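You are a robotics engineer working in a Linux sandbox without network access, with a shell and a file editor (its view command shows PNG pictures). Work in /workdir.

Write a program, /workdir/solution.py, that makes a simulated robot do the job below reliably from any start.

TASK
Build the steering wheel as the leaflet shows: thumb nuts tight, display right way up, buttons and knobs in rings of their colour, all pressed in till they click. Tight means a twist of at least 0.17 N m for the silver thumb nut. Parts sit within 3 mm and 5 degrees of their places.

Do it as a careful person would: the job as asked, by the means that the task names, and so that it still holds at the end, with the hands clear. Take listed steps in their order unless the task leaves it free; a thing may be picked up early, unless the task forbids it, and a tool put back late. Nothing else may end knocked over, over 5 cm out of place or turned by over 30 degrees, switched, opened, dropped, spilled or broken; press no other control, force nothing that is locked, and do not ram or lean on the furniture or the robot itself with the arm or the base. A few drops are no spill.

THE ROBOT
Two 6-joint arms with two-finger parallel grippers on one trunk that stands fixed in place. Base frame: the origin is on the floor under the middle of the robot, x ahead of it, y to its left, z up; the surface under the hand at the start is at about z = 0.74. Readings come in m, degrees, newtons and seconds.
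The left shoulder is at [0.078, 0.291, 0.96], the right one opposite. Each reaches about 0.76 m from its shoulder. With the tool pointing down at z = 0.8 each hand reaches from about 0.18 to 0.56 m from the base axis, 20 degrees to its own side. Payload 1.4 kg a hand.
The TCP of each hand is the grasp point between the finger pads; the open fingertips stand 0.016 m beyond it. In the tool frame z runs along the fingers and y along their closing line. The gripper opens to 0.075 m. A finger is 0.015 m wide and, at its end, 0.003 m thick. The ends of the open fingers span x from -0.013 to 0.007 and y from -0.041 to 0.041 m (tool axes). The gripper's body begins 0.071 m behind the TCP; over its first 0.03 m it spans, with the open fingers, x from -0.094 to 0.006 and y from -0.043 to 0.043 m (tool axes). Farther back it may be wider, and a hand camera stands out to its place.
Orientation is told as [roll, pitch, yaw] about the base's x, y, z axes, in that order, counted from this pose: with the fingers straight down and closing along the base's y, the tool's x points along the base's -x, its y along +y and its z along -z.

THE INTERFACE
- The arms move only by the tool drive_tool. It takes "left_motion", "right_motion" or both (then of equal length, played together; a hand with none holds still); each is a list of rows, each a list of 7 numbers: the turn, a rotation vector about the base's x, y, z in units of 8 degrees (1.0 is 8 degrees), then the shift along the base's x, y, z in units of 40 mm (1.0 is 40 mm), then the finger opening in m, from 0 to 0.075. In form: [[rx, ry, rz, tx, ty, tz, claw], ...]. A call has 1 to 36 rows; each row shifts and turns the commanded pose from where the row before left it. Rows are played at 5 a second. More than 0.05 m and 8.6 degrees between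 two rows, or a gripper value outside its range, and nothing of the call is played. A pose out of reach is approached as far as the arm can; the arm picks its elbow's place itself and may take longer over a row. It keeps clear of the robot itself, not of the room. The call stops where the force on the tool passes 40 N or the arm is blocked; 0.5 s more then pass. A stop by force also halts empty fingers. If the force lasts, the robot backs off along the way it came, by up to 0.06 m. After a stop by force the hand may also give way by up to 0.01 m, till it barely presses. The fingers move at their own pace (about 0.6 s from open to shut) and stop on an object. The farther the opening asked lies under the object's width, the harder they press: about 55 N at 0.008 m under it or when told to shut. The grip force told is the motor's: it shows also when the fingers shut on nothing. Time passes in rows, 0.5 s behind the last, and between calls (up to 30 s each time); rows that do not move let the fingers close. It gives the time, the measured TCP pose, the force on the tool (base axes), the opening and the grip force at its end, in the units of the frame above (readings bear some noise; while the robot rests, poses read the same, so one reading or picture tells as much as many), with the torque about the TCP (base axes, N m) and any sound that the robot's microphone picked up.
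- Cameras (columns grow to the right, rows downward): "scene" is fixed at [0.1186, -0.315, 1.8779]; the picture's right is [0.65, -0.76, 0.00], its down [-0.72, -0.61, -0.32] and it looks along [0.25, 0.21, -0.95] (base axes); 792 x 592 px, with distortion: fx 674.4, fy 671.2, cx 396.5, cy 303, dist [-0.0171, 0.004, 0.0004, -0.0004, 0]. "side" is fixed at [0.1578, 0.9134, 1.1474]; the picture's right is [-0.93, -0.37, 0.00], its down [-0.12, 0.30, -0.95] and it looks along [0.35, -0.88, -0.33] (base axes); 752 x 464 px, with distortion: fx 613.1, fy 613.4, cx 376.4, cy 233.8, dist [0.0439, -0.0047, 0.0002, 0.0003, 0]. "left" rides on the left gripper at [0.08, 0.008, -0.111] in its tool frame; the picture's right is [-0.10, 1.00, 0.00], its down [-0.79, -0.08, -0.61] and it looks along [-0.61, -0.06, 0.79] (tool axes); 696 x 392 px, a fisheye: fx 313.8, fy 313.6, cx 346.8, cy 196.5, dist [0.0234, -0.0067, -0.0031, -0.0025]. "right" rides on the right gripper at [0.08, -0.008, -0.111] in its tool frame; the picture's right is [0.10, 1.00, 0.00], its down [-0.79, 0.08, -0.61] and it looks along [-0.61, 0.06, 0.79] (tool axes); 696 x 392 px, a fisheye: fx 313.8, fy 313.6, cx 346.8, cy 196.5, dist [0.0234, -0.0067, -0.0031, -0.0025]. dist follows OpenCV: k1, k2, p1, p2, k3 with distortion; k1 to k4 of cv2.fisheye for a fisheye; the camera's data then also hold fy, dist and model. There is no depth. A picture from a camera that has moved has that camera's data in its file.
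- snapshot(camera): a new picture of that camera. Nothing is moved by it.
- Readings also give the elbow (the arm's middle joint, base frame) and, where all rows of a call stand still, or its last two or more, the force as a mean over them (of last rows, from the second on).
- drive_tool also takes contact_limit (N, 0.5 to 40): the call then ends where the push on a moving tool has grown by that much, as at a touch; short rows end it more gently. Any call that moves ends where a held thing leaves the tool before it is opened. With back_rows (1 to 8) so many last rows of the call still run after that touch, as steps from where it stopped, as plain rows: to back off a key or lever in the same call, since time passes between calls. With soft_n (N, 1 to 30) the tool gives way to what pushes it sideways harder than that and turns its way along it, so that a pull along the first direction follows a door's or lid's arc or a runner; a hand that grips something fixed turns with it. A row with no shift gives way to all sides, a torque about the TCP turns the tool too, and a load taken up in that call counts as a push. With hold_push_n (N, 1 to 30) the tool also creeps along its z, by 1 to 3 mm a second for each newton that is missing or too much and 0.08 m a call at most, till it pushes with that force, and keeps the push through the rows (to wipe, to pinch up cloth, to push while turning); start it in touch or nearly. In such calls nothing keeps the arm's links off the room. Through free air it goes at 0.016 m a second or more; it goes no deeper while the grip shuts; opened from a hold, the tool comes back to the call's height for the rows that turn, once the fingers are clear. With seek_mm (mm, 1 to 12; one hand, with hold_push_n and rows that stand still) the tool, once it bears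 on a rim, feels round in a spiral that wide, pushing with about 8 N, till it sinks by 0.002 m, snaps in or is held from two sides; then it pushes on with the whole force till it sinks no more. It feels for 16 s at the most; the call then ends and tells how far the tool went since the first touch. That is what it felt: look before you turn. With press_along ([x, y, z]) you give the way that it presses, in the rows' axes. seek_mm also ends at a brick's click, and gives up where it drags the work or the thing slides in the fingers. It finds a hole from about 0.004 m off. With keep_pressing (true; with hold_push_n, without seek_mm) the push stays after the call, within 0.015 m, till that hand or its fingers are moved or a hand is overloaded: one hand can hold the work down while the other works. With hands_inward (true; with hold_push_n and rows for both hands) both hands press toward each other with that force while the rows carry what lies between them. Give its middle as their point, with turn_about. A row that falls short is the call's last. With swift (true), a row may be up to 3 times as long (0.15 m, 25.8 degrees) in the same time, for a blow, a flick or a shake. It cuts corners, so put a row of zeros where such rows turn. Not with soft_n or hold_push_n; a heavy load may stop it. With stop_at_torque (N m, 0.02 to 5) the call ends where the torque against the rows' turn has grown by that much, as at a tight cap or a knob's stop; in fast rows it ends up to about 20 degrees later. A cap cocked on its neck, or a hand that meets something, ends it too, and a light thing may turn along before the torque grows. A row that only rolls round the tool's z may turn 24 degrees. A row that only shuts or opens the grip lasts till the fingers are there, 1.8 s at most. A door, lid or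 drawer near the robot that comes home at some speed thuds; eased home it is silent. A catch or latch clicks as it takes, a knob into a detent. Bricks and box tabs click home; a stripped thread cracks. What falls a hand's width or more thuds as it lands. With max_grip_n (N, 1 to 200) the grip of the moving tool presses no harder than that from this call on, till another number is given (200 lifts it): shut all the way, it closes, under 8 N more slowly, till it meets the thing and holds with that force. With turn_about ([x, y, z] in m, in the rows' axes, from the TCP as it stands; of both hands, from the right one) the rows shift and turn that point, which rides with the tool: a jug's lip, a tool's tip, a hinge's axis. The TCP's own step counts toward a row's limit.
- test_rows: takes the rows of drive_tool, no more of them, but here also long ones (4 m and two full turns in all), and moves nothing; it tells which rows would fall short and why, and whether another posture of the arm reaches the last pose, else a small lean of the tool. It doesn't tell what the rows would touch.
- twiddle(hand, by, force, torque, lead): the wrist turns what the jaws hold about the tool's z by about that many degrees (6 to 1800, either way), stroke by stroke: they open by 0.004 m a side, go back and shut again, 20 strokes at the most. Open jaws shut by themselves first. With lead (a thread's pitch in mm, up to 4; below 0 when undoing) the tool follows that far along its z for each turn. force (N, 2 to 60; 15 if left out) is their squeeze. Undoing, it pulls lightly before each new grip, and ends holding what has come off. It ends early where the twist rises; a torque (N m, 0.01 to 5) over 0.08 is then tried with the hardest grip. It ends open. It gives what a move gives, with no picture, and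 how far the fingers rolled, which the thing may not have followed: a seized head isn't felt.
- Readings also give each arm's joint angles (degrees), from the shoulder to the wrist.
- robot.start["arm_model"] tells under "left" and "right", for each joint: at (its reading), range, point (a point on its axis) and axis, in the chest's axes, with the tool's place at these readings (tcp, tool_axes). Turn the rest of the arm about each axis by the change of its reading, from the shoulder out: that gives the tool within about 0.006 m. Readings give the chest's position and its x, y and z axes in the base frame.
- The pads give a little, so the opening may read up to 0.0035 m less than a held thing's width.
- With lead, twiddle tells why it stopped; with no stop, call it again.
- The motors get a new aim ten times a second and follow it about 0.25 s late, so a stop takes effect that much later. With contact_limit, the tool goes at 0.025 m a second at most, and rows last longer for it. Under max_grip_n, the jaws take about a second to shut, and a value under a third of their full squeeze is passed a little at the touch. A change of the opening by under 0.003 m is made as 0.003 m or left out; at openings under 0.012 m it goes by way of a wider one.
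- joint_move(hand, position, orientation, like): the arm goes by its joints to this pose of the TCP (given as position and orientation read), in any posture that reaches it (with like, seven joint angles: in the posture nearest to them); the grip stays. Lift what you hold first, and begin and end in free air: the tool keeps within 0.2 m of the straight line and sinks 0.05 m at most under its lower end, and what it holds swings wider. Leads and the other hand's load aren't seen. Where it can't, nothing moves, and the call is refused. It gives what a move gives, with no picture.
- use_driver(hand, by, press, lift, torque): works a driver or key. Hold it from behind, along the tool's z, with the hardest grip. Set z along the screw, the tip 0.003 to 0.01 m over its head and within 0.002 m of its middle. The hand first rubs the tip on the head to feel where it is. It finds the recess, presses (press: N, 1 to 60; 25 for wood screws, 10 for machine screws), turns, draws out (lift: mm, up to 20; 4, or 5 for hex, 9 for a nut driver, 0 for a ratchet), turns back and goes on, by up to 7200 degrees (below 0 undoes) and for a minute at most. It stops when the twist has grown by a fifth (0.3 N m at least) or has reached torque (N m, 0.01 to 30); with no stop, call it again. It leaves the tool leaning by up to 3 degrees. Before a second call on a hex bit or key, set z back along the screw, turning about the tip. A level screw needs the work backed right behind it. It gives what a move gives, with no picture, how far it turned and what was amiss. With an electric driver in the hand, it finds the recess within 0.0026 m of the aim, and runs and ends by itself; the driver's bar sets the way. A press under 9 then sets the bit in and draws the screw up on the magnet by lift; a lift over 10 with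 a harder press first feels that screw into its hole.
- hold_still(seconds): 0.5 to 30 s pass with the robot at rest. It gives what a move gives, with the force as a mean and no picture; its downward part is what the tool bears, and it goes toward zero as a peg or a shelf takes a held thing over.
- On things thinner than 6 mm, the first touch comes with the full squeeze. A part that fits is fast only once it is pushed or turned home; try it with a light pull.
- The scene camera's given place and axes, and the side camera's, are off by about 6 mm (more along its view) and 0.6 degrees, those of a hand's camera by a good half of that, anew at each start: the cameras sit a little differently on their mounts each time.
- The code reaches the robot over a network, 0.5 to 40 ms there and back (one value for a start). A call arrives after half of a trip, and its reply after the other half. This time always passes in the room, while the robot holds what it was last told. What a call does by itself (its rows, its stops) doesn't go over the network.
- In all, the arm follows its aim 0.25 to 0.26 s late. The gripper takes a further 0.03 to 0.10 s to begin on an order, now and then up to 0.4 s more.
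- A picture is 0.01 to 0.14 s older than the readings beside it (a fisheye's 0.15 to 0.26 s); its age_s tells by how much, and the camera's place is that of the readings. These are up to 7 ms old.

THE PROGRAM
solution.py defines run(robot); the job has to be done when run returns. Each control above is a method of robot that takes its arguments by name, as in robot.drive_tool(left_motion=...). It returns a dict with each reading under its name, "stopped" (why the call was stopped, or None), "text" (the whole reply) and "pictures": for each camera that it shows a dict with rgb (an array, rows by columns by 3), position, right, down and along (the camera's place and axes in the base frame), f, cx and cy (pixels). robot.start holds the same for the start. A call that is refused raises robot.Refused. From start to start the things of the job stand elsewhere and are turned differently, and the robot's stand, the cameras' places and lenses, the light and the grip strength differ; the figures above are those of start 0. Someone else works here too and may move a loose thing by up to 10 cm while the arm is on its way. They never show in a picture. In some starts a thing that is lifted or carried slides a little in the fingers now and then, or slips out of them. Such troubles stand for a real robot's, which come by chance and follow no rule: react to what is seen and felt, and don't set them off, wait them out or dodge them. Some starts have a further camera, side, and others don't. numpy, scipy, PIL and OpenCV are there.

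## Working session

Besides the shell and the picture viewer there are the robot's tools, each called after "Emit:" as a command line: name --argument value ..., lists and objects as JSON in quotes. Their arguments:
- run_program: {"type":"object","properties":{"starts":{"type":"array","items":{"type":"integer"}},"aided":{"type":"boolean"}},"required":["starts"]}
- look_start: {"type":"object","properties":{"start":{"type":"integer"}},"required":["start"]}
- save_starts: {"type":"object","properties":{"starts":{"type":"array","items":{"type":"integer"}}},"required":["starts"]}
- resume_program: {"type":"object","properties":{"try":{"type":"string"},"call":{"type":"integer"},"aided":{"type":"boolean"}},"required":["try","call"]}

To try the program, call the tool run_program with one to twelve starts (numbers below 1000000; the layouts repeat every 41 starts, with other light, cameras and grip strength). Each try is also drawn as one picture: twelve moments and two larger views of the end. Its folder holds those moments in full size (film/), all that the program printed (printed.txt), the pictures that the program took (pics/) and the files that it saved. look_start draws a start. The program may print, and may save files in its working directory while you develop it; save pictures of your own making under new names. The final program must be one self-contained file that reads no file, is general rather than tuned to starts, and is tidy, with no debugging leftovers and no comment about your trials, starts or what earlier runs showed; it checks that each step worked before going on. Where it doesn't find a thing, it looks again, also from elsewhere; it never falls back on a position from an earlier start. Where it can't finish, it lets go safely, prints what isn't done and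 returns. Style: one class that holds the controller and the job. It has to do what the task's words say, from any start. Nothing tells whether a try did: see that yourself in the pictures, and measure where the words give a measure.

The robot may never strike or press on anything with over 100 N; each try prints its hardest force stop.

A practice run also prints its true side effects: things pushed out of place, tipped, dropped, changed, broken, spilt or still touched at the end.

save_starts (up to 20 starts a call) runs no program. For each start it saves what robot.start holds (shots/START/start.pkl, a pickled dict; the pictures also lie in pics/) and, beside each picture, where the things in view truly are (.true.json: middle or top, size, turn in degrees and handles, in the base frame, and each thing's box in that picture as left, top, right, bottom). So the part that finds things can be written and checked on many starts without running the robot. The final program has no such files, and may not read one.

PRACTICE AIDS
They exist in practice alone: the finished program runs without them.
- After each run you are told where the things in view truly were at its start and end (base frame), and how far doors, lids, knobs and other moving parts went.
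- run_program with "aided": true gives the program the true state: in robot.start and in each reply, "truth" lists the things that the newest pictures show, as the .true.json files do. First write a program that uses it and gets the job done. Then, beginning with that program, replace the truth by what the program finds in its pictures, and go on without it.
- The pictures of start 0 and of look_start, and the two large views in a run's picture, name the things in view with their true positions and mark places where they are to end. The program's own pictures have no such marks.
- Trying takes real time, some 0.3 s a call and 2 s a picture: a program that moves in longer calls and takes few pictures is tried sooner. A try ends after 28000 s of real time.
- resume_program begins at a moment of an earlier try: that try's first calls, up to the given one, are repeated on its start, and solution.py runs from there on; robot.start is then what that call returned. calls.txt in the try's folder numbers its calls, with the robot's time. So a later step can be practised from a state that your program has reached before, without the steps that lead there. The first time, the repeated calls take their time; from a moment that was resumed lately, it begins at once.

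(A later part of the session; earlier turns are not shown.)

```bash
cd /workdir; cat src/p5_parts.py
```

```text
# ---------------------------------------------------------------- the things of the job
# The jig's frame has its origin on the table under the hub, x to the right and y away from the robot.
# A part's frame has its origin on the face that comes to rest, with z up.

TABLE = 0.74
STUDS = ((27, 10), (-27, 10), (0, -26))
STUD_TIP = 82
DARK = np.array([-0.7, -0.7, -0.7])
SILVER = ((0.8, 0.8, 1.2), (-7, 0, 7))
WOOD = (5, 0, -5)
RINGS = {"white": (-62, 36), "blue": (62, 36), "yellow": (-65, 72), "orange": (65, 72), "red": (-98, 62),
         "green": (98, 62), "purple": (-54, -36), "gold": (54, -36)}
KNOBS = ("purple", "gold")
BUTTONS = tuple(colour for colour in RINGS if colour not in KNOBS)
CLICKING = ("button", "knob", "display", "grip")
RING_CONTRAST = {"red": (2, 0, 0), "yellow": (0.9, 0.9, 0), "white": (0.5, 0.5, 0.5), "green": (0, 2, 0),
                 "orange": (1.4, 0, 0), "blue": (0, 0, 2), "purple": (1, 0, 1.5), "gold": (0.9, 0.9, 0)}
CAP_CONTRAST = {"red": (2, -2, 0), "yellow": (0.7, 0.7, -1.4), "white": SILVER, "green": (-2, 2, 0),
                "orange": (1.3, 0, -1.3), "blue": (-1, 0, 1), "purple": (0, -1.5, 1.5), "gold": (0.7, 0.7, -1.4)}
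ANY_TURN = tuple(range(0, 360, 15))
RING_DISCS = [prism(circle(x, y, 8, 8), 3, 4) for x, y in RINGS.values()]
NUT_OVERTURNED = shift(z=12.5 * MM) @ spin("y", 180)


def holes(centres, radius, z, contrast=(-1, -1, -1)):
    return [mark(circle(x, y, radius), z, contrast, 0.005) for x, y in centres]


def box_outline(half_x, half_y, radius):
    return rounded(rectangle(radius - half_x, half_x - radius, radius - half_y, half_y - radius), radius)


def turned_body(profile, contrast):
    """A convex body of revolution from pairs of radius and height."""
    return solid(np.concatenate([at_height(circle(0, 0, radius), z) for radius, z in profile]), contrast, 0.005)


def lying(height, axis="y", tilt=0.0, odds=1.0):
    """A way to rest on a level top, and how readily it is believed."""
    return shift(z=height * MM) @ spin(axis, tilt), odds


def holds(places, lows, pitches=np.arange(-28, 57, 4)):
    """Tool poses for these pinches at all pitches, with the fingers' lowest point at each of the heights; the first is the best."""
    index, low, pitch = combinations(range(len(places)), lows, pitches)
    x, y, yaw, width, slant = np.array([(*middle, *more) for middle, *more in places])[index.astype(int)].T
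    leans = tool_pose((0, 0, 0), yaw, pitch) @ pose(-PAD)
    return {"poses": shift(x * MM, y * MM, low * MM - lowest(leans, FINGER_TIPS)) @ leans, "widths": width * MM,
            "fault": slant / 50 + np.hypot(x, y) / 400 + (pitch - 8) ** 2 / 4000 + (low != lows[0]), "lying": np.zeros(len(x), bool)}


def some(ways, chosen):
    return {key: column[chosen] for key, column in ways.items()}


def overhang(ways):
    """How far the fingertips of these holds reach under the part's lower face."""
    return np.maximum(abs(ways["poses"][:, 2, 1]) * ways["widths"] / 2 - lowest(ways["poses"], FINGER_TIPS), 0.0)


def one_way(T, width):
    return {"poses": T[None], "widths": np.array([width])}


def corner_holds(outline, low):
    """Pinches from each corner of a rounded triangle to the side that lies opposite, square to it or at a slant."""
    points, places = along_loop(at_height(outline, 0), 0.5)[0][:, :2], []
    for (corner, facing), slant in itertools.product(zip(STUDS, (-53.1, 53.1, 0)), range(-24, 25, 8)):
        frame = spin("z", facing + slant)[:2, :2]
        across, along = ((points - corner) @ frame).T
        near, far = along[abs(across) < 7].min(), along[abs(across) < 7].max()
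        if far - near < 66:
            places += [(corner + frame[:, 1] * (near + far) / 2, facing + slant + flip, far - near, slant ** 2 / 8) for flip in (0, 180)]
    return holds(places, [low])


def round_holds(radius, height, low):
    """Ways to hold a round part that stands, and one that lies with its x downward; the steepest of these can seat it."""
    yaw, pitch = np.array([(0, pitch) for pitch in range(54, 111, 4)] + [(180, -pitch) for pitch in range(46, 103, 4)]).T
    leans, steep = tool_pose((0, 0, 0), yaw, pitch), (0 < pitch) & (pitch < 78)
    tips, z = carry(leans, FINGER_TIPS), height / 2 * MM - carry(leans, [PAD])[:, 0, 2]
    z = np.where(steep, np.maximum(z, 1.2 * MM - tips[..., 2].min(1)), z)
    on_its_side = {"poses": shift((radius - 1.8) * MM - tips[..., 0].max(1), 0, z) @ leans, "widths": np.full(len(z), 2 * radius * MM),
                   "fault": 0.3 + steep * (pitch - 58) ** 2 / 400, "lying": np.ones(len(z), bool)}
    return joined(holds([((0, 0), yaw, 2 * radius, 0) for yaw in ANY_TURN], [low]), on_its_side)


def long_holds(width):
    return holds([((x, 0), yaw, width, abs(x)) for x in (0, -12, 12) for yaw in (0, 180)], [2.5])


def flat_holds(thickness):
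    """Pinches on the top and between the pins of a long part that lies on its side."""
    poses = shift(z=thickness / 2 * MM) @ spin("x", np.array([90, 90, -90, -90])) @ tool_pose((0, 0, 0), np.array([0, 180, 0, 180]), 0) @ pose(-PAD)
    return {"poses": poses, "widths": np.full(4, thickness * MM), "fault": np.zeros(4), "lying": np.ones(4, bool)}


def leaning_holds(width, height, overlap=4.5):
    """Pinches from the foot of a block's near side to its far upper edge, for a hand that leans to reach far.
    A slight lean does not last, for the fingers turn the block square."""
    roll, yaw, pitch, skew, short = combinations(range(4, 23, 2), (0, 180), (24, 30, 36, 40, 44, 48, 50, 53), (0, 4, 8), (0, 13, 25))
    cos, sin = np.cos(np.radians(roll)), np.sin(np.radians(roll))
    foot = np.minimum((height * cos - width * sin - overlap) / cos, 2.5)
    near, far = np.maximum(foot, 0) * sin - width / 2 * cos, width / 2 * cos + height * sin
    poses = spin("x", roll) @ shift(0, (near + far) / 2 * MM, (width / 2 * sin + foot * cos) * MM) @ touching(tool_pose((0, 0, 0), yaw, pitch))
    ahead = np.sign(poses[:, 0, 2])
    return {"poses": shift(-ahead * short * MM) @ spin("z", skew * ahead) @ poses, "widths": (far - near + skew / 8) * MM,
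            "fault": 0.2 + (roll < 8) + (roll / 25) ** 2 + (pitch - 8) ** 2 / 8000 + skew / 100 + (short / 50) ** 2, "lying": np.zeros(len(roll), bool)}


def joined(*tables):
    return {key: np.concatenate([ways[key] for ways in tables]) for key in tables[0]}


def skin_of(item):
    """Points all over a small part; a long one is taken without its pins."""
    if is_round(item):
        corners = corners_of(item["shape"])
        return np.linspace(corners, corners * (1, 1, 0) + item["core"], 4).reshape(-1, 3)
    corners = item["shape"][0]["points"]
    section = corners[ConvexHull(corners[:, 1:]).vertices] * (0, 1, 1)
    section = np.concatenate([section, along_loop(section, 3 * MM)[0]])
    return np.linspace(*(section + (sign * (corners[:, 0].max() - 3 * MM), 0, 0) for sign in (1, -1)), 45).reshape(-1, 3)


def rough_holds(item, T, floor):
    """Pinches on a part at T from any side and at a slant, as deep as the floor lets them go."""
    long, skin = is_long(item), skin_of(item)
    yaw, pitch, roll, outward = combinations(range(0, 360, 6 if long else 12), (-32, -16, 0, 16, 30, 38, 44, 49), range(-40, 41, 4), range(1 + long))
    poses = inverse(T) @ tool_pose(carry(T, item["core"]), yaw, pitch, roll) @ pose(-PAD)
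    line = abs(poses[:, :3, 1])
    along, up = np.degrees(np.arctan2(line[:, [0, 2]].T, [np.hypot(line[:, 1], line[:, 2]), np.hypot(line[:, 1], line[:, 0] * (not long))]))
    poses[:, 0, 3] -= outward * np.sign(poses[:, 0, 2]) * np.maximum(skin[:, 0].max() - (10 + 0.5 * along) * MM, 0.0)
    fault = (pitch - 8) ** 2 / 4000 + roll ** 2 / 1500 + 0.2 * outward
    fit, overturned = np.maximum(*(joint_room(arm_angles(hand, T @ poses @ shift(z=-0.035))) for hand in HANDS)) > -4, T[2, 2] < -0.75
    if long:
        between_pins = (up > 78) & (along < 10) & (outward == 0) & (0 <= pitch) & (pitch <= 30) & item["holds"]["lying"].any()
        fit &= (along < (30 if floor > TABLE else 54)) & ((up < item["slant"]) | between_pins)
        fault += (along / (18 if floor > TABLE else 45)) ** 2 + 2 * (up / item["slant"]) ** 2 * ~between_pins
        fault += overturned * np.where((outward > 0) & (pitch > 40), (along / 15) ** 2 - pitch / 25, 1.0)
    else:
        fit &= (pitch < -30) | (pitch > 40) | (not overturned)
        fault += np.minimum(up, 90 - up) / 90
    best = np.flatnonzero(fit)[np.argsort(fault[fit])[:3000]]
    poses, fault, leans = poses[best], fault[best], T @ poses[best]
    x, y, z = np.moveaxis(carry(inverse(poses), skin).astype(np.float32), -1, 0)
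    lifts = unit(leans[:, 2, :3] * (1, 0, 1))
    across = (unit(poses[:, :3, 1] * (not long, 1, 1)) @ skin.T).astype(np.float32)

    def reaches(values, rise):
        """The extremes of these values among the points that the fingers cover when they have risen by so much."""
        u, w = x - (rise * lifts[:, 0])[:, None], 15.5 * MM - z + (rise * lifts[:, 2])[:, None]
        covered = (w > np.maximum(0.2 * (4.5 * MM - u), 0)) & (u < 7 * MM) & (u > -4 * MM - 0.87 * w)
        return np.array([np.where(covered, sign * values, -1.0).max(1) for sign in (1, -1)])

    rise = 0.0
    for _ in range(2):
        sides = reaches(y, rise - 1 * MM)
        widths, middles = sides.sum(0), (sides[0] - sides[1]) / 2
        tips = lowest(leans @ shift(y=middles), FINGER_TIPS) - abs(leans[:, 2, 1]) * opening_for(leans, widths) / 2
        rise = np.maximum(floor - 0.5 * MM - tips, 0.0) / np.linalg.norm(leans[:, 2, :3:2], axis=1)
    missed = [(np.array([across.max(1), -across.min(1)]) - reaches(across, rise + margin * MM)).max(0) / MM for margin in (2.0, 5.0)]
    ways = {"poses": poses @ pose(rise[:, None] * lifts) @ shift(y=middles), "widths": widths, "fault": fault + 0.15 * np.minimum(missed[1], 4)}
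    return some(ways, (widths < WIDE_OPEN - 0.007) & (missed[0] < 1.5))


def thing(name, shape, paint, around, rests, turns=(0,), **more):
    """A thing's edges, its colours, points just off it, its ways to rest and the turns that leave it the same."""
    return {"name": name, "shape": shape, "paint": paint, "halo": around, "turns": turns,
            "rests": [T for T, _ in rests], "odds": [odds for _, odds in rests], "proud": 0.0, "lay": [0], "clear": 0.68, "shows": 0.5, **more}


def jig():
    base, hub, label = rectangle(-139.8, 139.8, -85.1, 39.5), circle(0, 0, 37, 48), rectangle(-30.3, 30.3, -82.9, -69.4)
    shape = [wall(base, 0, 7, ((-2.2, 0, 1.2), (-3, 0, 3))), mark(label, 7, (1.6, 0.4, -0.6)), wall(hub, 34, 40, SILVER, 0.012),
             prism(base, 0, 6.8), prism(circle(0, 0, 36.5), 34, 39.8), prism(circle(0, 0, 27), 7, 34)]
    shape += [prism(circle(x, -52.4, 6), 7, 58, ((1.5, 1, 0), (-5, 0, 6))) for x in (-105.4, 105.4)]
    shape += [prism(circle(x, y, 3, 8), 40, STUD_TIP) for x, y in STUDS]
    shape += [prism(circle(x, y, 6.5, 8), 7, 10) for x in (-128, 128) for y in (-74, 28)]
    paint = [patch(base, 7, "grey", 1, 4, [circle(0, 0, 50), label]), patch(hub, 40, "white", 0.6)]
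    spikes = np.array([(x, y, STUD_TIP) for x, y in STUDS] + [(x, -52.4, 58) for x in (-105.4, 105.4)]) * MM
    return thing("jig", shape, paint, halo(base, 3, (6, 12, 20)), [lying(0)], top=(base, 7, "grey"), spikes=spikes, clear=0.58)


def board(name, half_x, half_y, height, radius, centres, sockets, covered=()):
    """A wooden board with holes that parts stand in."""
    outline = rectangle(-half_x, half_x, -half_y, half_y)
    shape = [prism(outline, 0, height, WOOD, 0.02)] + holes(centres, radius, height)
    return thing(name, shape, [patch(outline, height, "wood", 1, 3, covered)], halo(outline, height / 2, (7, 13, 22)),
                 [lying(0)], top=(outline, height, "wood"),
                 sockets=[(kind, shift(x * MM, y * MM, height * MM) @ spin("z", yaw)) for kind, x, y, yaw in sockets])


def rack():
    centres = [(x, 0) for x in range(-120, 121, 48)]
    return board("rack", 140, 20, 18, 6.3, centres, [("button", x, y, 0) for x, y in centres])


def tray():
    centres = [(-95, 20), (-95, -20), (-37, 20), (-37, -20), (35, 32), (85, 32), (30, -32), (90, -32)]
    sockets = [("grip", -95, 0, 90), ("grip", -37, 0, 90), ("display", 60, 32, 0), ("knob", 30, -32, 0), ("knob", 90, -32, 0)]
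    return board("tray", 120, 60, 12, 3.8, centres, sockets, [rectangle(15, 105, 5, 60)])


def leaflet():
    sheet, rest = rectangle(-210, 210, 0, 297), lying(3, "x", 60)
    panels = [rectangle(112, 190, 18, 68), rectangle(20, 85, 28, 68), rectangle(-185, -125, 212, 232), rectangle(125, 178, 216, 238)]
    bench, _, _ = patch(rectangle(-210, 210, -30, 0), 1, "bench")
    paint = [patch(panel, 0, "dark") for panel in panels] + [patch(sheet, 0, "paper", 2, 4, panels)]
    return thing("leaflet", [prism(sheet, -4, 0, SILVER, 0.02)], paint + [(carry(inverse(rest[0]), bench), "bench", 2)],
                 halo(panels[0], 0, 12), [rest], ground="paper", clear=0.44)


def paddle_bar():
    outline = mirrored([(8.8, -37.7), (14.3, -35.3), (34.1, -18.6), (39.2, -15.1), (46.6, -12.8), (76, -10), (78.3, -32.8),
                        (80.9, -34.9), (95.3, -30.4), (97.8, -22.8), (97.9, 24.8), (95.4, 32.7), (81.7, 37), (78.4, 36.3),
                        (76.5, 16.5), (37.4, 22)])
    pieces = (rectangle(-98, -77, -34, 36), rectangle(77, 98, -34, 36), rectangle(-77, 77, -11, 19),
              np.array([(-38, -11), (-10, -37), (10, -37), (38, -11)]))
    shape = [wall(outline, 0, 4, (-0.9, 0, 0.9), 0.012)] + holes(STUDS, 3.45, 4, (1.2, 0, -1.2))
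    lobes = [((x, y), yaw, 20, 0) for x in (-87.5, 87.5) for y in (-23, 27) for yaw in (90, -90)]
    return thing("paddle bar", shape + [prism(piece, 0.5, 3.9) for piece in pieces], [patch(outline, 4, "blue")],
                 halo(outline, 2, (4, 8)), [lying(22), lying(0, odds=0.8)], kind="plate", depth=(STUD_TIP - 40) * MM, seat=shift(z=40 * MM),
                 holds=holds(lobes, [-5, 0.7]), lay=[], blocks=rectangle(-62, 62, -31, 31))


def wheel_plate():
    outline = mirrored([(39.4, -61.8), (74.8, -62), (88.6, -63.2), (100.5, -65.7), (110.5, -67.4), (119.8, -63.4), (128, -56.7),
                        (130.3, -44.9), (130.9, -9.3), (130.2, 28.2), (128.1, 52.1), (121.5, 66.7), (112.2, 80.4),
                        (97.2, 85.7), (78.8, 89.1), (39.4, 89.7)])
    shape, paint = [wall(outline, 0, 4, DARK), prism(outline * 0.98, 0.5, 3.9)], [patch(outline, 4, "rubber", 1, 4)]
    for colour, (x, y) in RINGS.items():
        outer, inner = (14.5, 10.9) if colour in KNOBS else (11.25, 7.4)
        contrast = np.array(RING_CONTRAST[colour])
        shape += [mark(circle(x, y, outer, 32), 4, contrast), mark(circle(x, y, inner, 32), 4, -contrast)]
        paint.append((at_height(circle(x, y, (outer + inner) / 2, 10), 4) * MM, colour, 0.06))
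    rims = [((x, -8), yaw, 29.5, 0) for x in (-115, 115) for yaw in (90, -90)]
    return thing("wheel plate", shape, paint, halo(outline, 2, (5, 10, 18)), [lying(22), lying(0, odds=0.8)], top=(outline, 4, "black"),
                 kind="plate", depth=(STUD_TIP - 58) * MM, seat=shift(z=58 * MM), holds=holds(rims, [-5, 0.7]), lay=[],
                 blocks=rectangle(-57, 57, -61, 61), clear=0.57)


def triangle(name, colour, height, seat, low):
    outline = rounded(STUDS, 9.25, 24)
    if colour == "white":
        shape = [mark(outline, height, SILVER, 0.008), prism(outline, 0, height)]
    else:
        shape = [prism(outline, 0, height, (1.2, -1.2, 0), 0.008)]
    on_edge = [(shift(z=gap * MM) @ spin("x", 90) @ spin("z", yaw), 0.65) for gap, yaw in ((19.3, 180), (24.9, 53.1), (24.9, -53.1))]
    return thing(name, shape + holes(STUDS, 3.35, height), [patch(outline, height, colour, 1, 2, [circle(*stud, 3) for stud in STUDS])],
                 halo(outline, height * 0.7, 6), [lying(0), *on_edge], top=(outline, height, colour), kind="plate",
                 depth=(STUD_TIP - seat) * MM, seat=shift(z=seat * MM), holds=corner_holds(outline, low))


def thumb_nut(number):
    outline = circle(0, 0, 11.22, 24)
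    shape = [mark(outline, 12.5, SILVER, 0.005), prism(outline, 0, 12.5)] + holes([(0, 0)], 3.04, 12.5)
    paint = [patch(outline, 12.5, "white", 1, 1.5, [circle(0, 0, 3.5)]), patch(circle(0, 0, 1.6), 12.2, "dark", 0.4, 0)]
    return thing(f"thumb nut {number + 1}", shape, paint, halo(outline, 8, 7), [lying(0), lying(11, "y", 90, 0.75)], ANY_TURN,
                 kind="nut", depth=12 * MM, proud=6 * MM, seat=shift(*np.r_[STUDS[number], 70] * MM), holds=round_holds(11, 12.5, 2.5),
                 core=6.3 * MM * UP, lay=[0, 1], shows=0.8, like_a_ring=True)


def with_back(item, paint, rest, **more):
    """A part that shows other colours when it lies upside down."""
    return {**item, "back": {**item, "paint": paint, "rests": [rest[0]], "odds": [rest[1]], **more}}


def button(colour):
    shape = [turned_body([(8.88, 0), (8.88, 9.1), (6, 12.55)], CAP_CONTRAST[colour]),
             turned_body([(4.6, -11.9), (5.48, -10.9), (5.48, 0)], (-1, -1, 0))]
    item = thing(colour + " button", shape, [(ball(6, 6.5), colour, 1), (ball(3.3, -7.5), "dark", 0.5)], ball(17, 6.5),
                 [lying(9, "y", 90), lying(8.6, "y", 73), lying(12.1, odds=0.85)], ANY_TURN,
                 kind="button", depth=12 * MM, proud=1 * MM, seat=shift(*np.r_[RINGS[colour], 62] * MM), holds=round_holds(9, 9.3, 2),
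                 core=4.7 * MM * UP)
    near_side = np.concatenate([at_height(circle(0, 0, 7.3)[7:14], z) for z in (0.5, 4, 7.5)]) * MM
    paint = [(near_side, colour.replace("white", "paper"), 1), (ball(3.8, -7), "dark", 0.7)]
    return with_back(item, paint, lying(13.1, "y", 180), halo=ball(18, 3), like_a_ring=True)


def knob(colour):
    shape = [turned_body([(11.1, 0), (11.1, 11.3), (8.6, 14)], CAP_CONTRAST[colour]), prism(circle(0, 0, 4, 8), -8, 0)]
    return thing(colour + " knob", shape, [patch(circle(0, 0, 11), 7, colour)], ball(20, 7),
                 [lying(8), lying(11.1, "y", 90, 0.8), lying(8.4, "y", 49, 0.8), lying(14, "y", 180, 0.85)], ANY_TURN,
                 kind="knob", depth=8 * MM, proud=1 * MM, seat=shift(*np.r_[RINGS[colour], 62] * MM), holds=round_holds(11, 11.3, 2.5),
                 core=5.7 * MM * UP, lay=[0, 1])


def display():
    outline, screen = box_outline(41, 21.5, 3), rectangle(-35.3, 35.3, -16.3, 10.9)
    shape = [prism(outline, 0, 15.5, (-0.7, -0.7, 0), 0.025), mark(screen, 15.5, (0, 1, 0), 0.006)]
    paint = [patch(screen, 15.5, "screen"), patch(outline, 15.5, "dark", 1, 1.2, [screen])]
    item = thing("display", shape + [prism(circle(x, 0, 3, 8), -8, 0) for x in (-25, 25)], paint, halo(outline, 10, 5),
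                 [lying(8), lying(7.3, "x", 23, 0.9), lying(7.3, "x", -23, 0.9)],
                 kind="display", depth=8 * MM, proud=1.5 * MM, seat=shift(0, 62 * MM, 62 * MM),
                 holds=joined(long_holds(44), leaning_holds(44, 16)), core=8 * MM * UP, slant=23, pins=25)
    return with_back(item, [patch(outline, 0, "rubber", 1, 3)], lying(15.5, "x", 180, 0.7), unseen_on=("grey", "black"))


def grip(side):
    corner = 5.7 * unit(np.array([(1, 0, 0), (0, 1, 0), (0, 0, 1), (1, 1, 1), *itertools.permutations((0.87, 0.5, 0))]))
    body = np.concatenate([(corner + (40.7, 8.3, 3.5)) * signs for signs in itertools.product((1, -1), repeat=3)]) + 9.2 * UP
    shape = [solid(body, ((-3.2, 0, 2.5), (1.2, 1.2, 1.2)), 0.008)] + [prism(circle(x, 0, 2.8, 8), -8, 0, DARK, 0.003) for x in (-20, 20)]
    outline = box_outline(46, 14, 3)
    paint = [patch(outline, 9.2, "rubber", 1, 3), (np.array([(x, 0, z) for x in (-20, 20) for z in (-3.5, -6)]) * MM, "rubber", 0.2)]
    return thing(side + " grip", shape, paint, halo(outline, 9.2, 7),
                 [lying(8), lying(7.6, "x", 42, 0.95), lying(14, "x", 90, 0.95), lying(18.4, "x", 180, 0.85)], (0, 180),
                 kind="grip", depth=8 * MM, proud=1.5 * MM, seat=shift(-116 * MM * side_of(side), -10 * MM, 62 * MM) @ spin("z", 90),
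                 holds=joined(long_holds(28), flat_holds(18.4)), core=9.2 * MM * UP, slant=50, pins=20, unseen_on=("grey", "black"), shows=0.8)


def make_fixtures():
    return [jig(), rack(), tray(), leaflet()]


def make_parts():
    """The parts in the leaflet's order, each with its seat on the jig and the ways to hold it."""
    plates = [paddle_bar(), triangle("spacer", "white", 14, 44, 3), wheel_plate(), triangle("clamp plate", "red", 8, 62, 1.2)]
    return (plates + [thumb_nut(number) for number in range(3)] + [button(colour) for colour in BUTTONS]
            + [knob(colour) for colour in KNOBS] + [display()] + [grip(side) for side in HANDS])


def corners_of(shape):
    return np.concatenate([feature["points"] for feature in shape])


def middle_of(item):
    return item["paint"][0][0].mean(0)


def is_round(item):
    return item["turns"] is ANY_TURN


def is_long(item):
    return "core" in item and not is_round(item)


def facing(item, poses, eye):
    """These poses of a thing; a long part is rolled about its core to face the eye."""
    if not is_long(item):
        return poses
    _, y, z = (np.einsum("ij,ijk->ik", eye - poses[:, :3, 3], poses[:, :3, :3]) - item["core"]).T
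    return poses @ pose(item["core"]) @ spin("x", np.degrees(np.arctan2(-y, z))) @ pose(-item["core"])


def lies(item, T):
    """Whether a round part is on its side."""
    return is_round(item) & (abs(T[..., 2, 2]) < 0.75)


def alike(item, A, B):
    """Whether two poses of a thing are much the same."""
    agreement = (A[:3, :3] * (B @ spin("z", item["turns"]))[:, :3, :3]).sum(2)
    return (np.linalg.norm(carry(A, middle_of(item)) - carry(B, middle_of(item))) < 0.018
            and ((agreement[:, 0] > 0.8) & (agreement[:, 2] > 0.975)).any())


def squared(item, T, width):
    """A part's pose T in the tool's frame once the fingers have shut to this width; None if that fits none of its holds."""
    ways = item["holds"]
    misfit = abs(ways["widths"] - 1 * MM - width)
    if misfit.min() > 2 * MM:
        return None
    if is_round(item):
        T = T @ spin("z", heading(T[1, :2]) - 90)
        T = T @ spin("z", 180 * (T[2, 0] < 0))
    lines = ways["poses"][:, :3, 1] @ T[:3, :3].T
    apart = np.linalg.norm(carry(T @ ways["poses"], [PAD])[:, 0] - PAD, axis=1)
    best = np.argmin(np.arccos(np.clip(lines[:, 1], -1, 1)) + 10 * apart + 0.25 * (misfit / MM) ** 2)
    if is_long(item) and unit(T[1, 1:3]) @ unit(ways["poses"][best, 1:3, 1]) < 0.55:
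        return None
    axis = np.cross(lines[best], (0, 1, 0))
    T = pose(PAD, turn(unit(axis) * math.atan2(np.linalg.norm(axis), lines[best, 1]))) @ pose(-PAD) @ T
    return shift(y=-(T @ ways["poses"][best])[1, 3]) @ T


def boxes_of(shape, T):
    """Boxes around the solids of a shape."""
    yaw, faces = heading(T[:3, 1]), [T[:3, 2]] * int(0.1 < T[2, 2] < 0.9999)
    return [box_around(carry(T, feature["points"]), yaw, faces) for feature in shape if feature["kind"] == "solid"]
```

```bash
cd /workdir; cat src/p8_job.py
```

```text
    # ------------------------------------------------------------ moving

    def angles_for(self, hand, T):
        """The joint readings for a true pose; rather than stretch the elbow straight, the tool leans a little."""
        outward = spin("z", heading(T[:3, 3] - shoulder_of(hand)))
        leans = pose(carry(T, PAD)) @ outward @ spin("y", -np.arange(0, 12, 0.2)) @ outward.T @ pose(-carry(T, PAD))
        angles = self.read_angles(hand, leans @ T)
        return angles[np.argmax(np.minimum(angles[:, 2], LOWEST_ANGLES[2] + 0.02))]

    def told_for(self, hand, T):
        return arm_pose(hand, self.angles_for(hand, T))[0]

    def drive(self, hand, path, trust=0.0, **options):
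        """Plays a row for each of these read poses. Trust says how far the reading at the end tells where the arm rests."""
        steps = np.array([step_between(A, B) for A, B in zip([self.aim[hand], *path], path)])
        rows = np.column_stack([np.degrees(steps[:, 3:]) / 8, steps[:, :3] / 0.04, np.full(len(path), self.opening[hand])])
        self.parked.discard(hand)
        for first in range(0, len(rows), 36):
            self.take_reading(self.robot.drive_tool(**{hand + "_motion": rows[first:first + 36].tolist()}, **options))
            if self.reading["stopped"] or any("out of reach" in key for key in self.reading):
                trust = 1.0
                break
        self.aim[hand] = nudge(path[-1], trust * step_between(path[-1], told_tool(self.reading, hand)))
        if self.held and self.held["hand"] == hand and self.reading[hand + "_grip_width"] < 0.55 * self.held["width"]:
            name = self.held["part"]["name"]
            self.let_go(self.where(name))
            self.known.discard(name)
            self.lost.add(name)
            raise Trouble(f"the {name} slipped out of the fingers")
        return self.reading

    def glide(self, hand, T, pace=0.12, trust=0.7, **options):
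        """Goes straight to a true pose; pace is the share of a full row that each row may take."""
        step = step_between(self.aim[hand], self.told_for(hand, T))
        path = [nudge(self.aim[hand], share * step) for share in eased(row_length(step) / pace)]
        return self.drive(hand, path + path[-1:], trust, **options)

    def sink(self, hand, T, pace=0.12):
        """Glides down to a true pose, but no farther than to a firm touch."""
        return self.glide(hand, T, pace, contact_limit=15)

    def obstacles(self, but=()):
        boxes = list(self.blocks)
        for name in sorted(self.known - set(but)):
            if self.carrier[name] is None:
                boxes += boxes_of(self.things[name]["shape"], self.where(name))
        return boxes

    def spikes(self):
        return carry(self.where("jig"), self.things["jig"]["spikes"]) if "jig" in self.known else np.zeros((1, 3))

    def gap_to_robot(self, hand, poses, points):
        """How far these points on the tool stay off the robot, truly and as its readings have it."""
        told = arm_pose(hand, self.read_angles(hand, poses))[0]
        return np.minimum(clearance(poses, points, ROBOT_BOXES, 0.03), clearance(told, points, ROBOT_BOXES, 0.03))

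    def travel(self, hand, T):
        """Goes to a true pose by way of the joints, rising and swinging out as far as it takes to clear everything."""
        points = np.concatenate(gripper_points(self.opening[hand]))
        if self.held and self.held["hand"] == hand:
            part = self.held["part"]
            points = np.concatenate([points, carry(self.value[part["name"]], corners_of(part["shape"])[::3])])
        boxes, ends = self.obstacles(), np.array([self.tool(hand), T])
        best, floor = None, ends[:, 2, 3].min()
        for height, bulge in itertools.product(np.arange(floor, max(floor + 0.01, 1.02), 0.02), (0.0, 0.06)):
            raised = [self.angles_for(hand, lifted(end, height)) for end in ends]
            halfway = self.true_arm(hand, np.mean(raised, 0))[0]
            halfway[:2, 3] += bulge * unit(halfway[:3, 3] - shoulder_of(hand))[:2]
            corners = np.array([self.angles[hand], raised[0], self.read_angles(hand, halfway), raised[1], self.angles_for(hand, T)])
            corners[1:] = np.clip(corners[1:], LOWEST_ANGLES + 0.02, HIGHEST_ANGLES - 0.02)
            legs = [np.linspace(a, b, int(np.degrees(abs(b - a)).max() / 3) + 2)[1:] for a, b in zip(corners, corners[1:])]
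            crossing = self.true_arm(hand, np.concatenate([corners[1:2], *legs[1:3]]))[0]
            gap = min(clearance(crossing, points, boxes).min(), lowest(crossing, points).min() - TABLE,
                      gap_to_spikes(crossing, self.opening[hand], self.spikes()).min(),
                      self.gap_to_robot(hand, crossing, points).min() * 3)
            if best is None or gap > best[0] + 1 * MM:
                best = gap, legs
            if gap > 0.025:
                break
        way = [self.aim[hand], *arm_pose(hand, np.concatenate(best[1]))[0]]
        steps = [step_between(A, B) for A, B in zip(way, way[1:])]
        ends = np.cumsum([row_length(step) for step in steps])
        places = np.interp(eased(ends[-1] / 0.9) * ends[-1], np.r_[0, ends], np.arange(len(way)))
        path = [nudge(way[index], (place - index) * steps[index])
                for place, index in zip(places, np.minimum(places.astype(int), len(steps) - 1))]
        if self.drive(hand, path + path[-1:], 0.4)["stopped"]:
            raise Trouble("the arm was stopped on its way")

    def grasp(self, hand, opening):
        self.opening[hand] = min(opening, WIDE_OPEN)
        return self.drive(hand, [self.aim[hand]])[hand + "_grip_width"]

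    def park(self, hand):
        if hand not in self.parked:
            self.travel(hand, tool_pose((0.17, 0.56 * side_of(hand), 0.97), 70 * side_of(hand), 8))
            self.parked.add(hand)

    def rise(self, hand, height, pace=0.4):
        self.glide(hand, shift(z=height) @ self.tool(hand), pace)

    def withdraw(self, hand):
        """Draws the fingers clear of what they were at; beside the robot's shelf they go on to above it."""
        self.glide(hand, pose(0.04 * way_out(self.tool(hand))) @ self.tool(hand), 0.4)
        x, _, z = self.tool(hand)[:3, 3]
        if x < SHELF_FRONT + 0.08 and z < SHELF_TOP:
            self.glide(hand, lifted(self.tool(hand), SHELF_TOP + 0.02), 0.4)

    def push(self, hand, force, rows=6, **options):
        """Presses straight down with this force."""
        return self.drive(hand, [self.aim[hand]] * rows, 1.0, hold_push_n=force, press_along=[0, 0, -1], **options)

    def touch_down(self, hand, distance):
        """Comes to rest gently on what lies about this far below."""
        floor, rows = self.tool(hand)[2, 3] - distance - 0.012, int(distance / 0.003) + 4
        for _ in range(10):
            height = self.tool(hand)[2, 3]
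            self.push(hand, 3, rows)
            rows = 6
            if not floor < self.tool(hand)[2, 3] < height - 1.5 * MM:
                return

    def press(self, hand, name, most):
        """Presses straight down on a part from a touch, ever harder until it clicks or up to this force, and eases off.
        The wrist is soft, so each joint is aimed beyond its place by as much as it gives under that force."""
        angles = arm_angles(hand, self.aim[hand])
        give = -GIVE * joint_effects(arm_pose(hand, angles)[1], carry(self.aim[hand], PAD))[2]
        for force in range(6, most + 1, 6):
            self.drive(hand, arm_pose(hand, angles + np.outer((force - 3, force, force), give))[0])
            if name in self.clicked or self.reading["stopped"]:
                break
        step = step_between(self.aim[hand], arm_pose(hand, angles + min(force, 7) * give)[0])
        self.drive(hand, [nudge(self.aim[hand], share * step) for share in eased(row_length(step) / 0.3)], 1.0)

    # ------------------------------------------------------------ planning

    def ease(self, hand, poses, openings, boxes, rise=0.035):
        """How easily the hand takes each of these poses and rises from it: 1 with room to spare, below 0 not at all."""
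        room = np.minimum(*(joint_room(self.read_angles(hand, shift(z=z) @ poses)) for z in (0.0, rise)))
        result = np.minimum(room / 16, 1.0)
        sizes = np.round(np.broadcast_to(openings, len(poses)) / 0.003)
        for size in np.unique(sizes[result > 0]):
            chosen = (result > 0) & (sizes == size)
            tools, (tips, shanks, body) = poses[chosen], gripper_points(size * 0.003)
            finger_gap = np.minimum.reduce([clearance(shift(z=3 * MM) @ tools, tips, boxes, 0.005), lowest(tools, tips) - TABLE + 3 * MM,
                                            clearance(tools, shanks, boxes, 0.005), lowest(tools, shanks) - TABLE + 1 * MM])
            body_gap = np.minimum.reduce([clearance(tools, body, boxes, 0.016), lowest(tools, body) - TABLE,
                                          gap_to_spikes(tools, size * 0.003, self.spikes()) - 3 * MM,
                                          self.gap_to_robot(hand, tools, np.concatenate([tips, shanks, body])) - 4 * MM])
            result[chosen] = np.minimum.reduce([result[chosen], finger_gap / 0.004, body_gap / 0.015])
        return result

    def is_blind(self, hand, poses):
        """Whether the hand's camera does not see these poses of the tool from a little over them."""
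        return is_behind_shelf((poses @ self.value[hand + " camera"])[..., :3, 3] + 0.022 * UP, poses[..., :3, 3])

    def costs(self, hand, places, ways, boxes, spare=SPARE, least=0.1, rise=0.035):
        """What it costs to hold a part at each place in each of these ways, with the fingers open by spare more."""
        poses = (places[:, None] @ ways["poses"]).reshape(-1, 4, 4)
        ease = self.ease(hand, poses, opening_for(poses, np.tile(ways["widths"], len(places)), spare), boxes, rise)
        cost = 1.5 * (1 - ease) ** 2 + 0.06 * abs(arm_angles(hand, poses)[:, 5]) + np.where(ease > least, 0.0, np.inf)
        cost += 0.5 * self.is_blind(hand, poses)
        return cost.reshape(len(places), len(ways["poses"]))

    def taking_costs(self, hand, part, places, ways, boxes):
        """The same for a part's own holds, which are made for a part that stands about level or for a round one that lies."""
        suits = np.where(ways["lying"], lies(part, places)[:, None], places[:, 2:3, 2] > (0.97 if "core" in part else 0.8))
        return np.where(suits, self.costs(hand, places, ways, boxes) + ways["fault"], np.inf)

    def seats(self, part):
        return self.seat_of(part) @ spin("z", part["turns"])

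    def seating_costs(self, hand, part, ways, boxes):
        """What it costs to seat a part in each of its turns and each of these ways."""
        raised = {**ways, "poses": shift(z=overhang(ways)) @ ways["poses"]}
        engages = (ways["poses"][:, 2, 2] < -0.22) & (overhang(ways) < part["depth"] - 1.5 * MM)
        return np.where(engages, self.costs(hand, self.seats(part), raised, boxes, 0.008, 0.22, min(part["depth"] + 0.007, 0.035)), np.inf)

    def assembly(self, part):
        """Boxes around all that is built before a part's turn."""
        earlier = self.parts[:[item["name"] for item in self.parts].index(part["name"])]
        return [box for item in earlier if item["kind"] != part["kind"] or item["kind"] == "plate"
                for box in boxes_of(item["shape"], self.seat_of(item))]

    def free_places(self, part):
        """Poses on bare bench, among the other things and in reach, in which a part may be laid down.
        One that is too far over to be stood up is tipped so far that it falls the right way."""
        points, corners = GRID[::6, ::6].reshape(-1, 3), corners_of(part["shape"])
        size = np.linalg.norm(corners[:, :2], axis=1).max()
        boxes = self.obstacles([part["name"]]) + self.assembly(self.parts[-1]) + ROBOT_BOXES
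        room = cv2.distanceTransform(self.bare.astype(np.uint8), cv2.DIST_L2, 5)[::6, ::6].ravel() * GRID_STEP
        room = np.minimum(room, clearance(pose(points), np.zeros((1, 3)), boxes, 0.2))
        reach = np.min([abs(np.linalg.norm((points - shoulder_of(hand))[:, :2], axis=1) - 0.33) for hand in HANDS], axis=0)
        merit = np.where((room > 0.022 + 0.3 * size) & (reach < 0.25), np.minimum(room - size, 0.045) - reach / 10, -np.inf)
        rests = [part["rests"][index] for index in part["lay"]]
        uprightness = self.resting(part)[2, 2]
        if is_round(part) and uprightness < -0.5:
            rests.append(shift(z=2 * MM) @ rests[-1] @ spin("y", 13))
        elif is_long(part) and uprightness < 0.6:
            tipped = spin("x", np.array([52, -52, 90, -90])) if uprightness > -0.5 else spin("y", np.array([62, -62, 73, -73, 180]))
            rests += list(shift(z=6 * MM - lowest(tipped, corners)) @ tipped)
        rests = [spin("z", yaw) @ rest for rest in rests for yaw in ((0,) if is_round(part) and not lies(part, rest) else range(0, 360, 20))]
        places = []
        while len(places) < 24 * len(rests) and merit.max() > -np.inf:
            point = points[merit.argmax()]
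            places += [pose(point) @ rest for rest in rests]
            merit[np.linalg.norm(points - point, axis=1) < 0.055] = -np.inf
        places = np.array(places).reshape(-1, 4, 4)
        return places[clearance(places, np.concatenate([corners, corners / 2]), boxes) > 0.014]

    def stopovers(self, part, boxes):
        """Free places for a part, and what it costs to bring it from each to its seat, with one more stop at most."""
        places, ways, tables = self.free_places(part), part["holds"], []
        for hand in HANDS:
            seating, useful = self.seating_costs(hand, part, ways, boxes).min(0), ways["lying"].copy()
            for cost in (seating + ways["fault"], ways["fault"] + 0.3 * self.random.random(len(seating))):
                useful[np.argsort(cost)[:40]] = True
            tables.append((self.taking_costs(hand, part, places, some(ways, useful), boxes), seating[useful]))
        taking, seating = (np.concatenate(column, -1) for column in zip(*tables))
        onward = (taking + (taking + seating).min(1, keepdims=True)).min(0, initial=np.inf) + DETOUR
        return places, (taking + np.minimum(seating, onward)).min(1) + DETOUR

    def plan(self, part, aside, favourite=None):
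        """The hand and the hold to take a part with, for its seat or for a place from which it is easier to; None if there is none."""
        T, now = self.resting(part), self.obstacles([part["name"]])
        later, options = now + self.assembly(part) * aside, []

        def offer(hand, ways, costs, straight):
            costs = costs + 0.3 * (favourite == other(hand))
            for failed_hand, failed in self.failed_holds[part["name"]]:
                costs += 0.8 * (failed_hand == hand) * (np.linalg.norm((T @ ways["poses"] - failed) * (1, 1, 1, 30), axis=(1, 2)) < 0.7)
            if len(costs):
                options.append({**some(ways, costs.argmin()), "hand": hand, "cost": costs.min(), "straight": straight})

        def cheapest():
            return min(options, key=lambda option: option["cost"], default={"cost": np.inf})

        taking = {hand: self.taking_costs(hand, part, T[None], part["holds"], now)[0] for hand in HANDS}
        for hand in HANDS * (not aside):
            offer(hand, part["holds"], taking[hand] + self.seating_costs(hand, part, part["holds"], now).min(0), True)
        if cheapest()["cost"] > DETOUR + 0.4 and min(costs.min() for costs in taking.values()) < np.inf:
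            places, remaining = self.stopovers(part, later)
            for hand in HANDS:
                best = np.argsort(taking[hand])[:min(60, np.isfinite(taking[hand]).sum())]
                laying = self.costs(hand, places, some(part["holds"], best), later) + remaining[:, None]
                offer(hand, some(part["holds"], best), taking[hand][best] + laying.min(0, initial=np.inf), False)
        if cheapest()["cost"] > 2.2 and "core" in part:
            ways = rough_holds(part, T, top_under(T[:3, 3], self.tops(part))[0])
            for hand in HANDS:
                offer(hand, ways, self.costs(hand, T[None], ways, now)[0] + ways["fault"] + 2.0, False)
        return cheapest() if cheapest()["cost"] < np.inf else None

    def plan_load(self, aside):
        """Where to take the held part: a free place, or None for its seat."""
        hand, part = self.held["hand"], self.held["part"]
        way, boxes = self.load_way(), self.obstacles() + self.assembly(part) * aside
        straight = self.seating_costs(hand, part, way, boxes).min() if self.held["square"] and not aside else np.inf
        if straight < 1.0:
            return None
        places, remaining = self.stopovers(part, boxes)
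        laying = self.costs(hand, places, way, boxes)[:, 0] + np.minimum(remaining, 9.0 - 4 * places[:, 2, 2])
        falls = is_long(part) * (places[:, 2, 2] < 0.9)
        laying += 20 * falls * (0.05 - clearance(places, corners_of(part["shape"]), boxes))
        for tried in self.tried_places[part["name"]]:
            laying += 0.5 * (np.linalg.norm((places - tried) * (1, 1, 1, 10), axis=(1, 2)) < 0.7)
        if min(straight, laying.min(initial=np.inf)) == np.inf:
            raise Trouble(f"the {part['name']} is held askew")
        return None if straight < laying.min(initial=np.inf) else places[laying.argmin()]

    def plan_drag(self, part):
        """The hand, its first pose and its way for dragging a part, and where that part will end as it trails behind.
        The taller the part, the nearer its middle the fingers must bear, or it tips."""
        T, boxes, corners = self.resting(part), self.obstacles([part["name"]]), corners_of(part["shape"])
        top, long = np.r_[self.centre(part)[:2], carry(T, corners)[:, 2].max()], is_long(part)
        rim, drags, options = np.zeros((1, 3)), [], []
        if "top" in part and T[2, 2] > 0.9:
            outline, height, _ = part["top"]
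            rim = (carry(T, halo(outline, height, -8)) - top) * (1, 1, 0)
            rim *= (30 - height) * MM / max(abs(rim).max(), 0.03)
        for angle, length, share in itertools.product(range(0, 360, 15), (0.03, 0.05, 0.07), (1, -1 if long else 0.4)):
            move = carry(spin("z", angle), (length, 0, 0))
            lead = share * (unit(T[:3, 0] * (1, 1, 0)) * 0.028 if long else rim[np.argmax(rim @ move)])
            tail, path = top - lead, []
            for spot in np.linspace(top + lead, top + lead + move, 8):
                tail = spot - unit(spot - tail) * 2 * np.linalg.norm(lead)
                path.append(pose(spot) @ spin("z", long * (heading(spot - tail) - heading(lead))) @ pose(-top - lead) @ T)
            gaps = clearance(np.array(path), corners, boxes, 0.004)
            if gaps.min() >= gaps[0] and unit(lead) @ unit(move) > -0.4:
                for hand in HANDS:
                    out = (path[-1][:3, 3] - shoulder_of(hand)) * (1, 1, 0)
                    effort = abs(np.linalg.norm(out) - 0.35) + 0.07 * long * abs(unit(out) @ path[-1][:3, 1])
                    drags.append((effort + 0.01 * self.random.random(), hand, top + lead, move, path[-1]))
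        leans = touching(tool_pose((0, 0, 0), *combinations(range(0, 360, 15), range(-20, 51, 10), range(-70, 71, 10))))
        for effort, hand, spot, move, end in sorted(drags, key=lambda drag: drag[0])[:24]:
            costs = self.costs(hand, pose(np.linspace(spot, spot + move, 3)), {"poses": leans, "widths": np.zeros(len(leans))}, boxes, 0.0)
            costs = costs.max(0) + leans[:, 2, 2]
            options.append((costs.min() + 30 * effort, hand, pose(spot) @ leans[costs.argmin()], move, end))
        best = min(options, key=lambda option: option[0], default=[np.inf])
        if best[0] == np.inf:
            raise Trouble(f"no hand reaches the {part['name']}")
        return best[1:]

    def load_way(self):
        return one_way(inverse(self.value[self.held["part"]["name"]]), self.held["width"])

    def is_hemmed_in(self, part):
        """Whether what is built before a part's turn would cover it or make it hard to take."""
        gone = [item["name"] for item in self.parts if item["kind"] != part["kind"] or item["kind"] == "plate"] + [part["name"]]
        now, built, T = self.obstacles(gone), self.assembly(part), self.resting(part)
        rough = rough_holds(part, T, top_under(T[:3, 3], self.tops(part))[0]) if "core" in part else some(part["holds"], [])

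        def easiest(boxes):
            return min(np.r_[self.taking_costs(hand, part, T[None], part["holds"], boxes)[0],
                             self.costs(hand, T[None], rough, boxes)[0] + rough["fault"] + DETOUR].min() for hand in HANDS)

        return clearance(T[None], corners_of(part["shape"]), built)[0] < 0.002 or easiest(now + built) >= max(easiest(now) + 0.3, 1.0)
```

```bash
cd /workdir; cat dev/L dev/K dev/M; grep -n "====\|TROUBLE\|DROP\|GIVE" runs/034_start66/log.txt | cut -c1-150
```

```text
#!/bin/bash
# L run start from to [width]: lines of a log
awk -v a=$3 -v b=$4 '{n=substr($1,2,length($1)-2)+0} n>=a && n<=b' /workdir/runs/*$1_start$2/log.txt | sed 's/  */ /g; s/\[ /[/g; s/ \]/]/g; s/np.float64//g; s/array//g' | cut -c1-${5:-190}
#!/bin/bash
# K run start from to [width]: the key lines of a log
/workdir/dev/L $1 $2 $3 $4 400 | grep -v " see . wheel plate ok\| see . jig ok" | grep -v " d [lr] n[0-9]* t[0-9]* \[[^]]*\] e[0-9]* \({'contact_limit': 15} \)\?F \[[^]]*\] tz [-0-9.]* w[0-9.]* g[0-9]* *$" | sed "s/sd \[[^]]*\]//; s/ n[0-9]* \[[^]]*\]//; s/{'hold_push_n': \([0-9.]*\)}/P\1/; s/tz [-0-9.]* //; s/ t[0-9]* \[/ [/" | cut -c1-${5:-150}
#!/usr/bin/env python
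"""M run start n n n ... [crop=x0,y0,x1,y1] [cols=3] [w=464]: montage of overlay pictures into v/a.png"""
import sys,glob,cv2,numpy as np
a=[x for x in sys.argv[1:] if '=' not in x]; o=dict(x.split('=') for x in sys.argv[1:] if '=' in x)
ims=[];run,start=a[0],a[1]
for n in a[2:]:
    if ':' in n: start,n=n.split(':')
    d=glob.glob(f'/workdir/runs/*{run}_start{start}')[0]
    if 'raw' in o:
        import os; A=sorted(int(os.path.basename(f)[1:5]) for f in glob.glob(d+'/s[0-9]*.pkl')); B=sorted((int(os.path.basename(f).split('_')[0]),f) for f in glob.glob(d+'/pics/*.png') if not os.path.basename(f).startswith('000_')); im=cv2.imread(B[len(B)-len(A)+A.index(int(n))][1]); im=cv2.resize((255*(im/255.)**.75).astype(np.uint8),None,fx=2,fy=2,interpolation=cv2.INTER_CUBIC)
    else: im=cv2.imread(f'{d}/o{int(n):04d}.jpg')
    if 'crop' in o: x0,y0,x1,y1=[2*int(v) for v in o['crop'].split(',')]; im=im[y0:y1,x0:x1]
    w=int(o.get('w',464)); im=cv2.resize(im,(w,im.shape[0]*w//im.shape[1]),interpolation=cv2.INTER_AREA)
    cv2.putText(im,f'{start}:{n}',(4,14),0,.5,(0,255,255)); ims.append(im)
c=min(int(o.get('cols',3)),len(ims)); h=max(i.shape[0] for i in ims); ims=[np.pad(i,((0,h-i.shape[0]),(0,0),(0,0))) for i in ims]
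ims+=[0*ims[0]]*(-len(ims)%c)
cv2.imwrite('/workdir/v/a.png',np.vstack([np.hstack(ims[i:i+c]) for i in range(0,len(ims),c)]))
1:[0] DROPS ['thumb nut 2', 'right grip', 'gold knob', 'white button', 'display', 'left grip']
28:[3] ==== paddle bar  t7
172:[96] ==== spacer  t227
204:[118] TROUBLE in approach the spacer does not show under the fingers
207:[119] ==== spacer  t272
237:[140] ==== spacer  t312
288:[176] ==== wheel plate  t377
335:[208] ==== clamp plate  t426
382:[243] ==== thumb nut 3  t484
460:[304] TROUBLE in confirm the thumb nut 3 does not sit at its seat
463:[305] ==== thumb nut 3  t584
483:[319] TROUBLE in pick the fingers did not shut on the thumb nut 3
486:[320] ==== thumb nut 3  t612
496:[331] TROUBLE in inspect the thumb nut 3 is not where it was
499:[332] ==== thumb nut 3  t634
538:[388] TROUBLE in inspect the thumb nut 3 is not where it was
541:[389] GIVE UP thumb nut 3
542:[389] ==== thumb nut 2  t761
566:[405] DROP thumb nut 2 0.81
569:[407] TROUBLE in drive the thumb nut 2 slipped out of the fingers
572:[408] ==== thumb nut 2  t797
606:[429] ==== thumb nut 2  t853
655:[463] ==== right grip  t905
681:[485] DROP right grip 0.56
684:[487] TROUBLE in drive the right grip slipped out of the fingers
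687:[488] ==== right grip  t945
808:[566] TROUBLE in confirm the right grip does not sit at its seat
811:[567] ==== right grip  t1113
847:[591] ==== right grip  t1155
924:[644] ==== gold knob  t1226
946:[659] DROP gold knob 0.68
949:[661] TROUBLE in drive the gold knob slipped out of the fingers
952:[662] ==== gold knob  t1257
1029:[737] ==== white button  t1406
1053:[753] DROP white button 0.59
1056:[755] TROUBLE in drive the white button slipped out of the fingers
1059:[756] ==== white button  t1444
1102:[798] ==== white button  t1562
1133:[817] ==== white button  t1626
1157:[830] TROUBLE in approach the white button does not show under the fingers
1160:[831] ==== white button  t1676
1172:[835] TROUBLE in plan_drag no hand reaches the white button
1175:[836] ==== white button  t1698
1199:[851] ==== white button  t1738
1224:[864] TROUBLE in approach the white button does not show under the fingers
1227:[865] GIVE UP white button
1228:[865] ==== display  t1790
1249:[883] DROP display 0.74
1252:[885] TROUBLE in drive the display slipped out of the fingers
1255:[886] ==== display  t1826
1283:[926] TROUBLE in inspect the display is not where it was
1286:[927] ==== display  t1934
1347:[1002] TROUBLE in approach the display does not show under the fingers
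1350:[1003] ==== display  t2120
1367:[1022] TROUBLE in approach the display does not show under the fingers
1370:[1023] GIVE UP display
1371:[1023] ==== left grip  t2149
1401:[1048] ==== left grip  t2190
1423:[1066] DROP left grip 0.73
1426:[1068] TROUBLE in drive the left grip slipped out of the fingers
1429:[1069] ==== left grip  t2229
1466:[1092] ==== left grip  t2281
1494:[1113] ==== left grip  t2316
1522:[1134] ==== left grip  t2353
```

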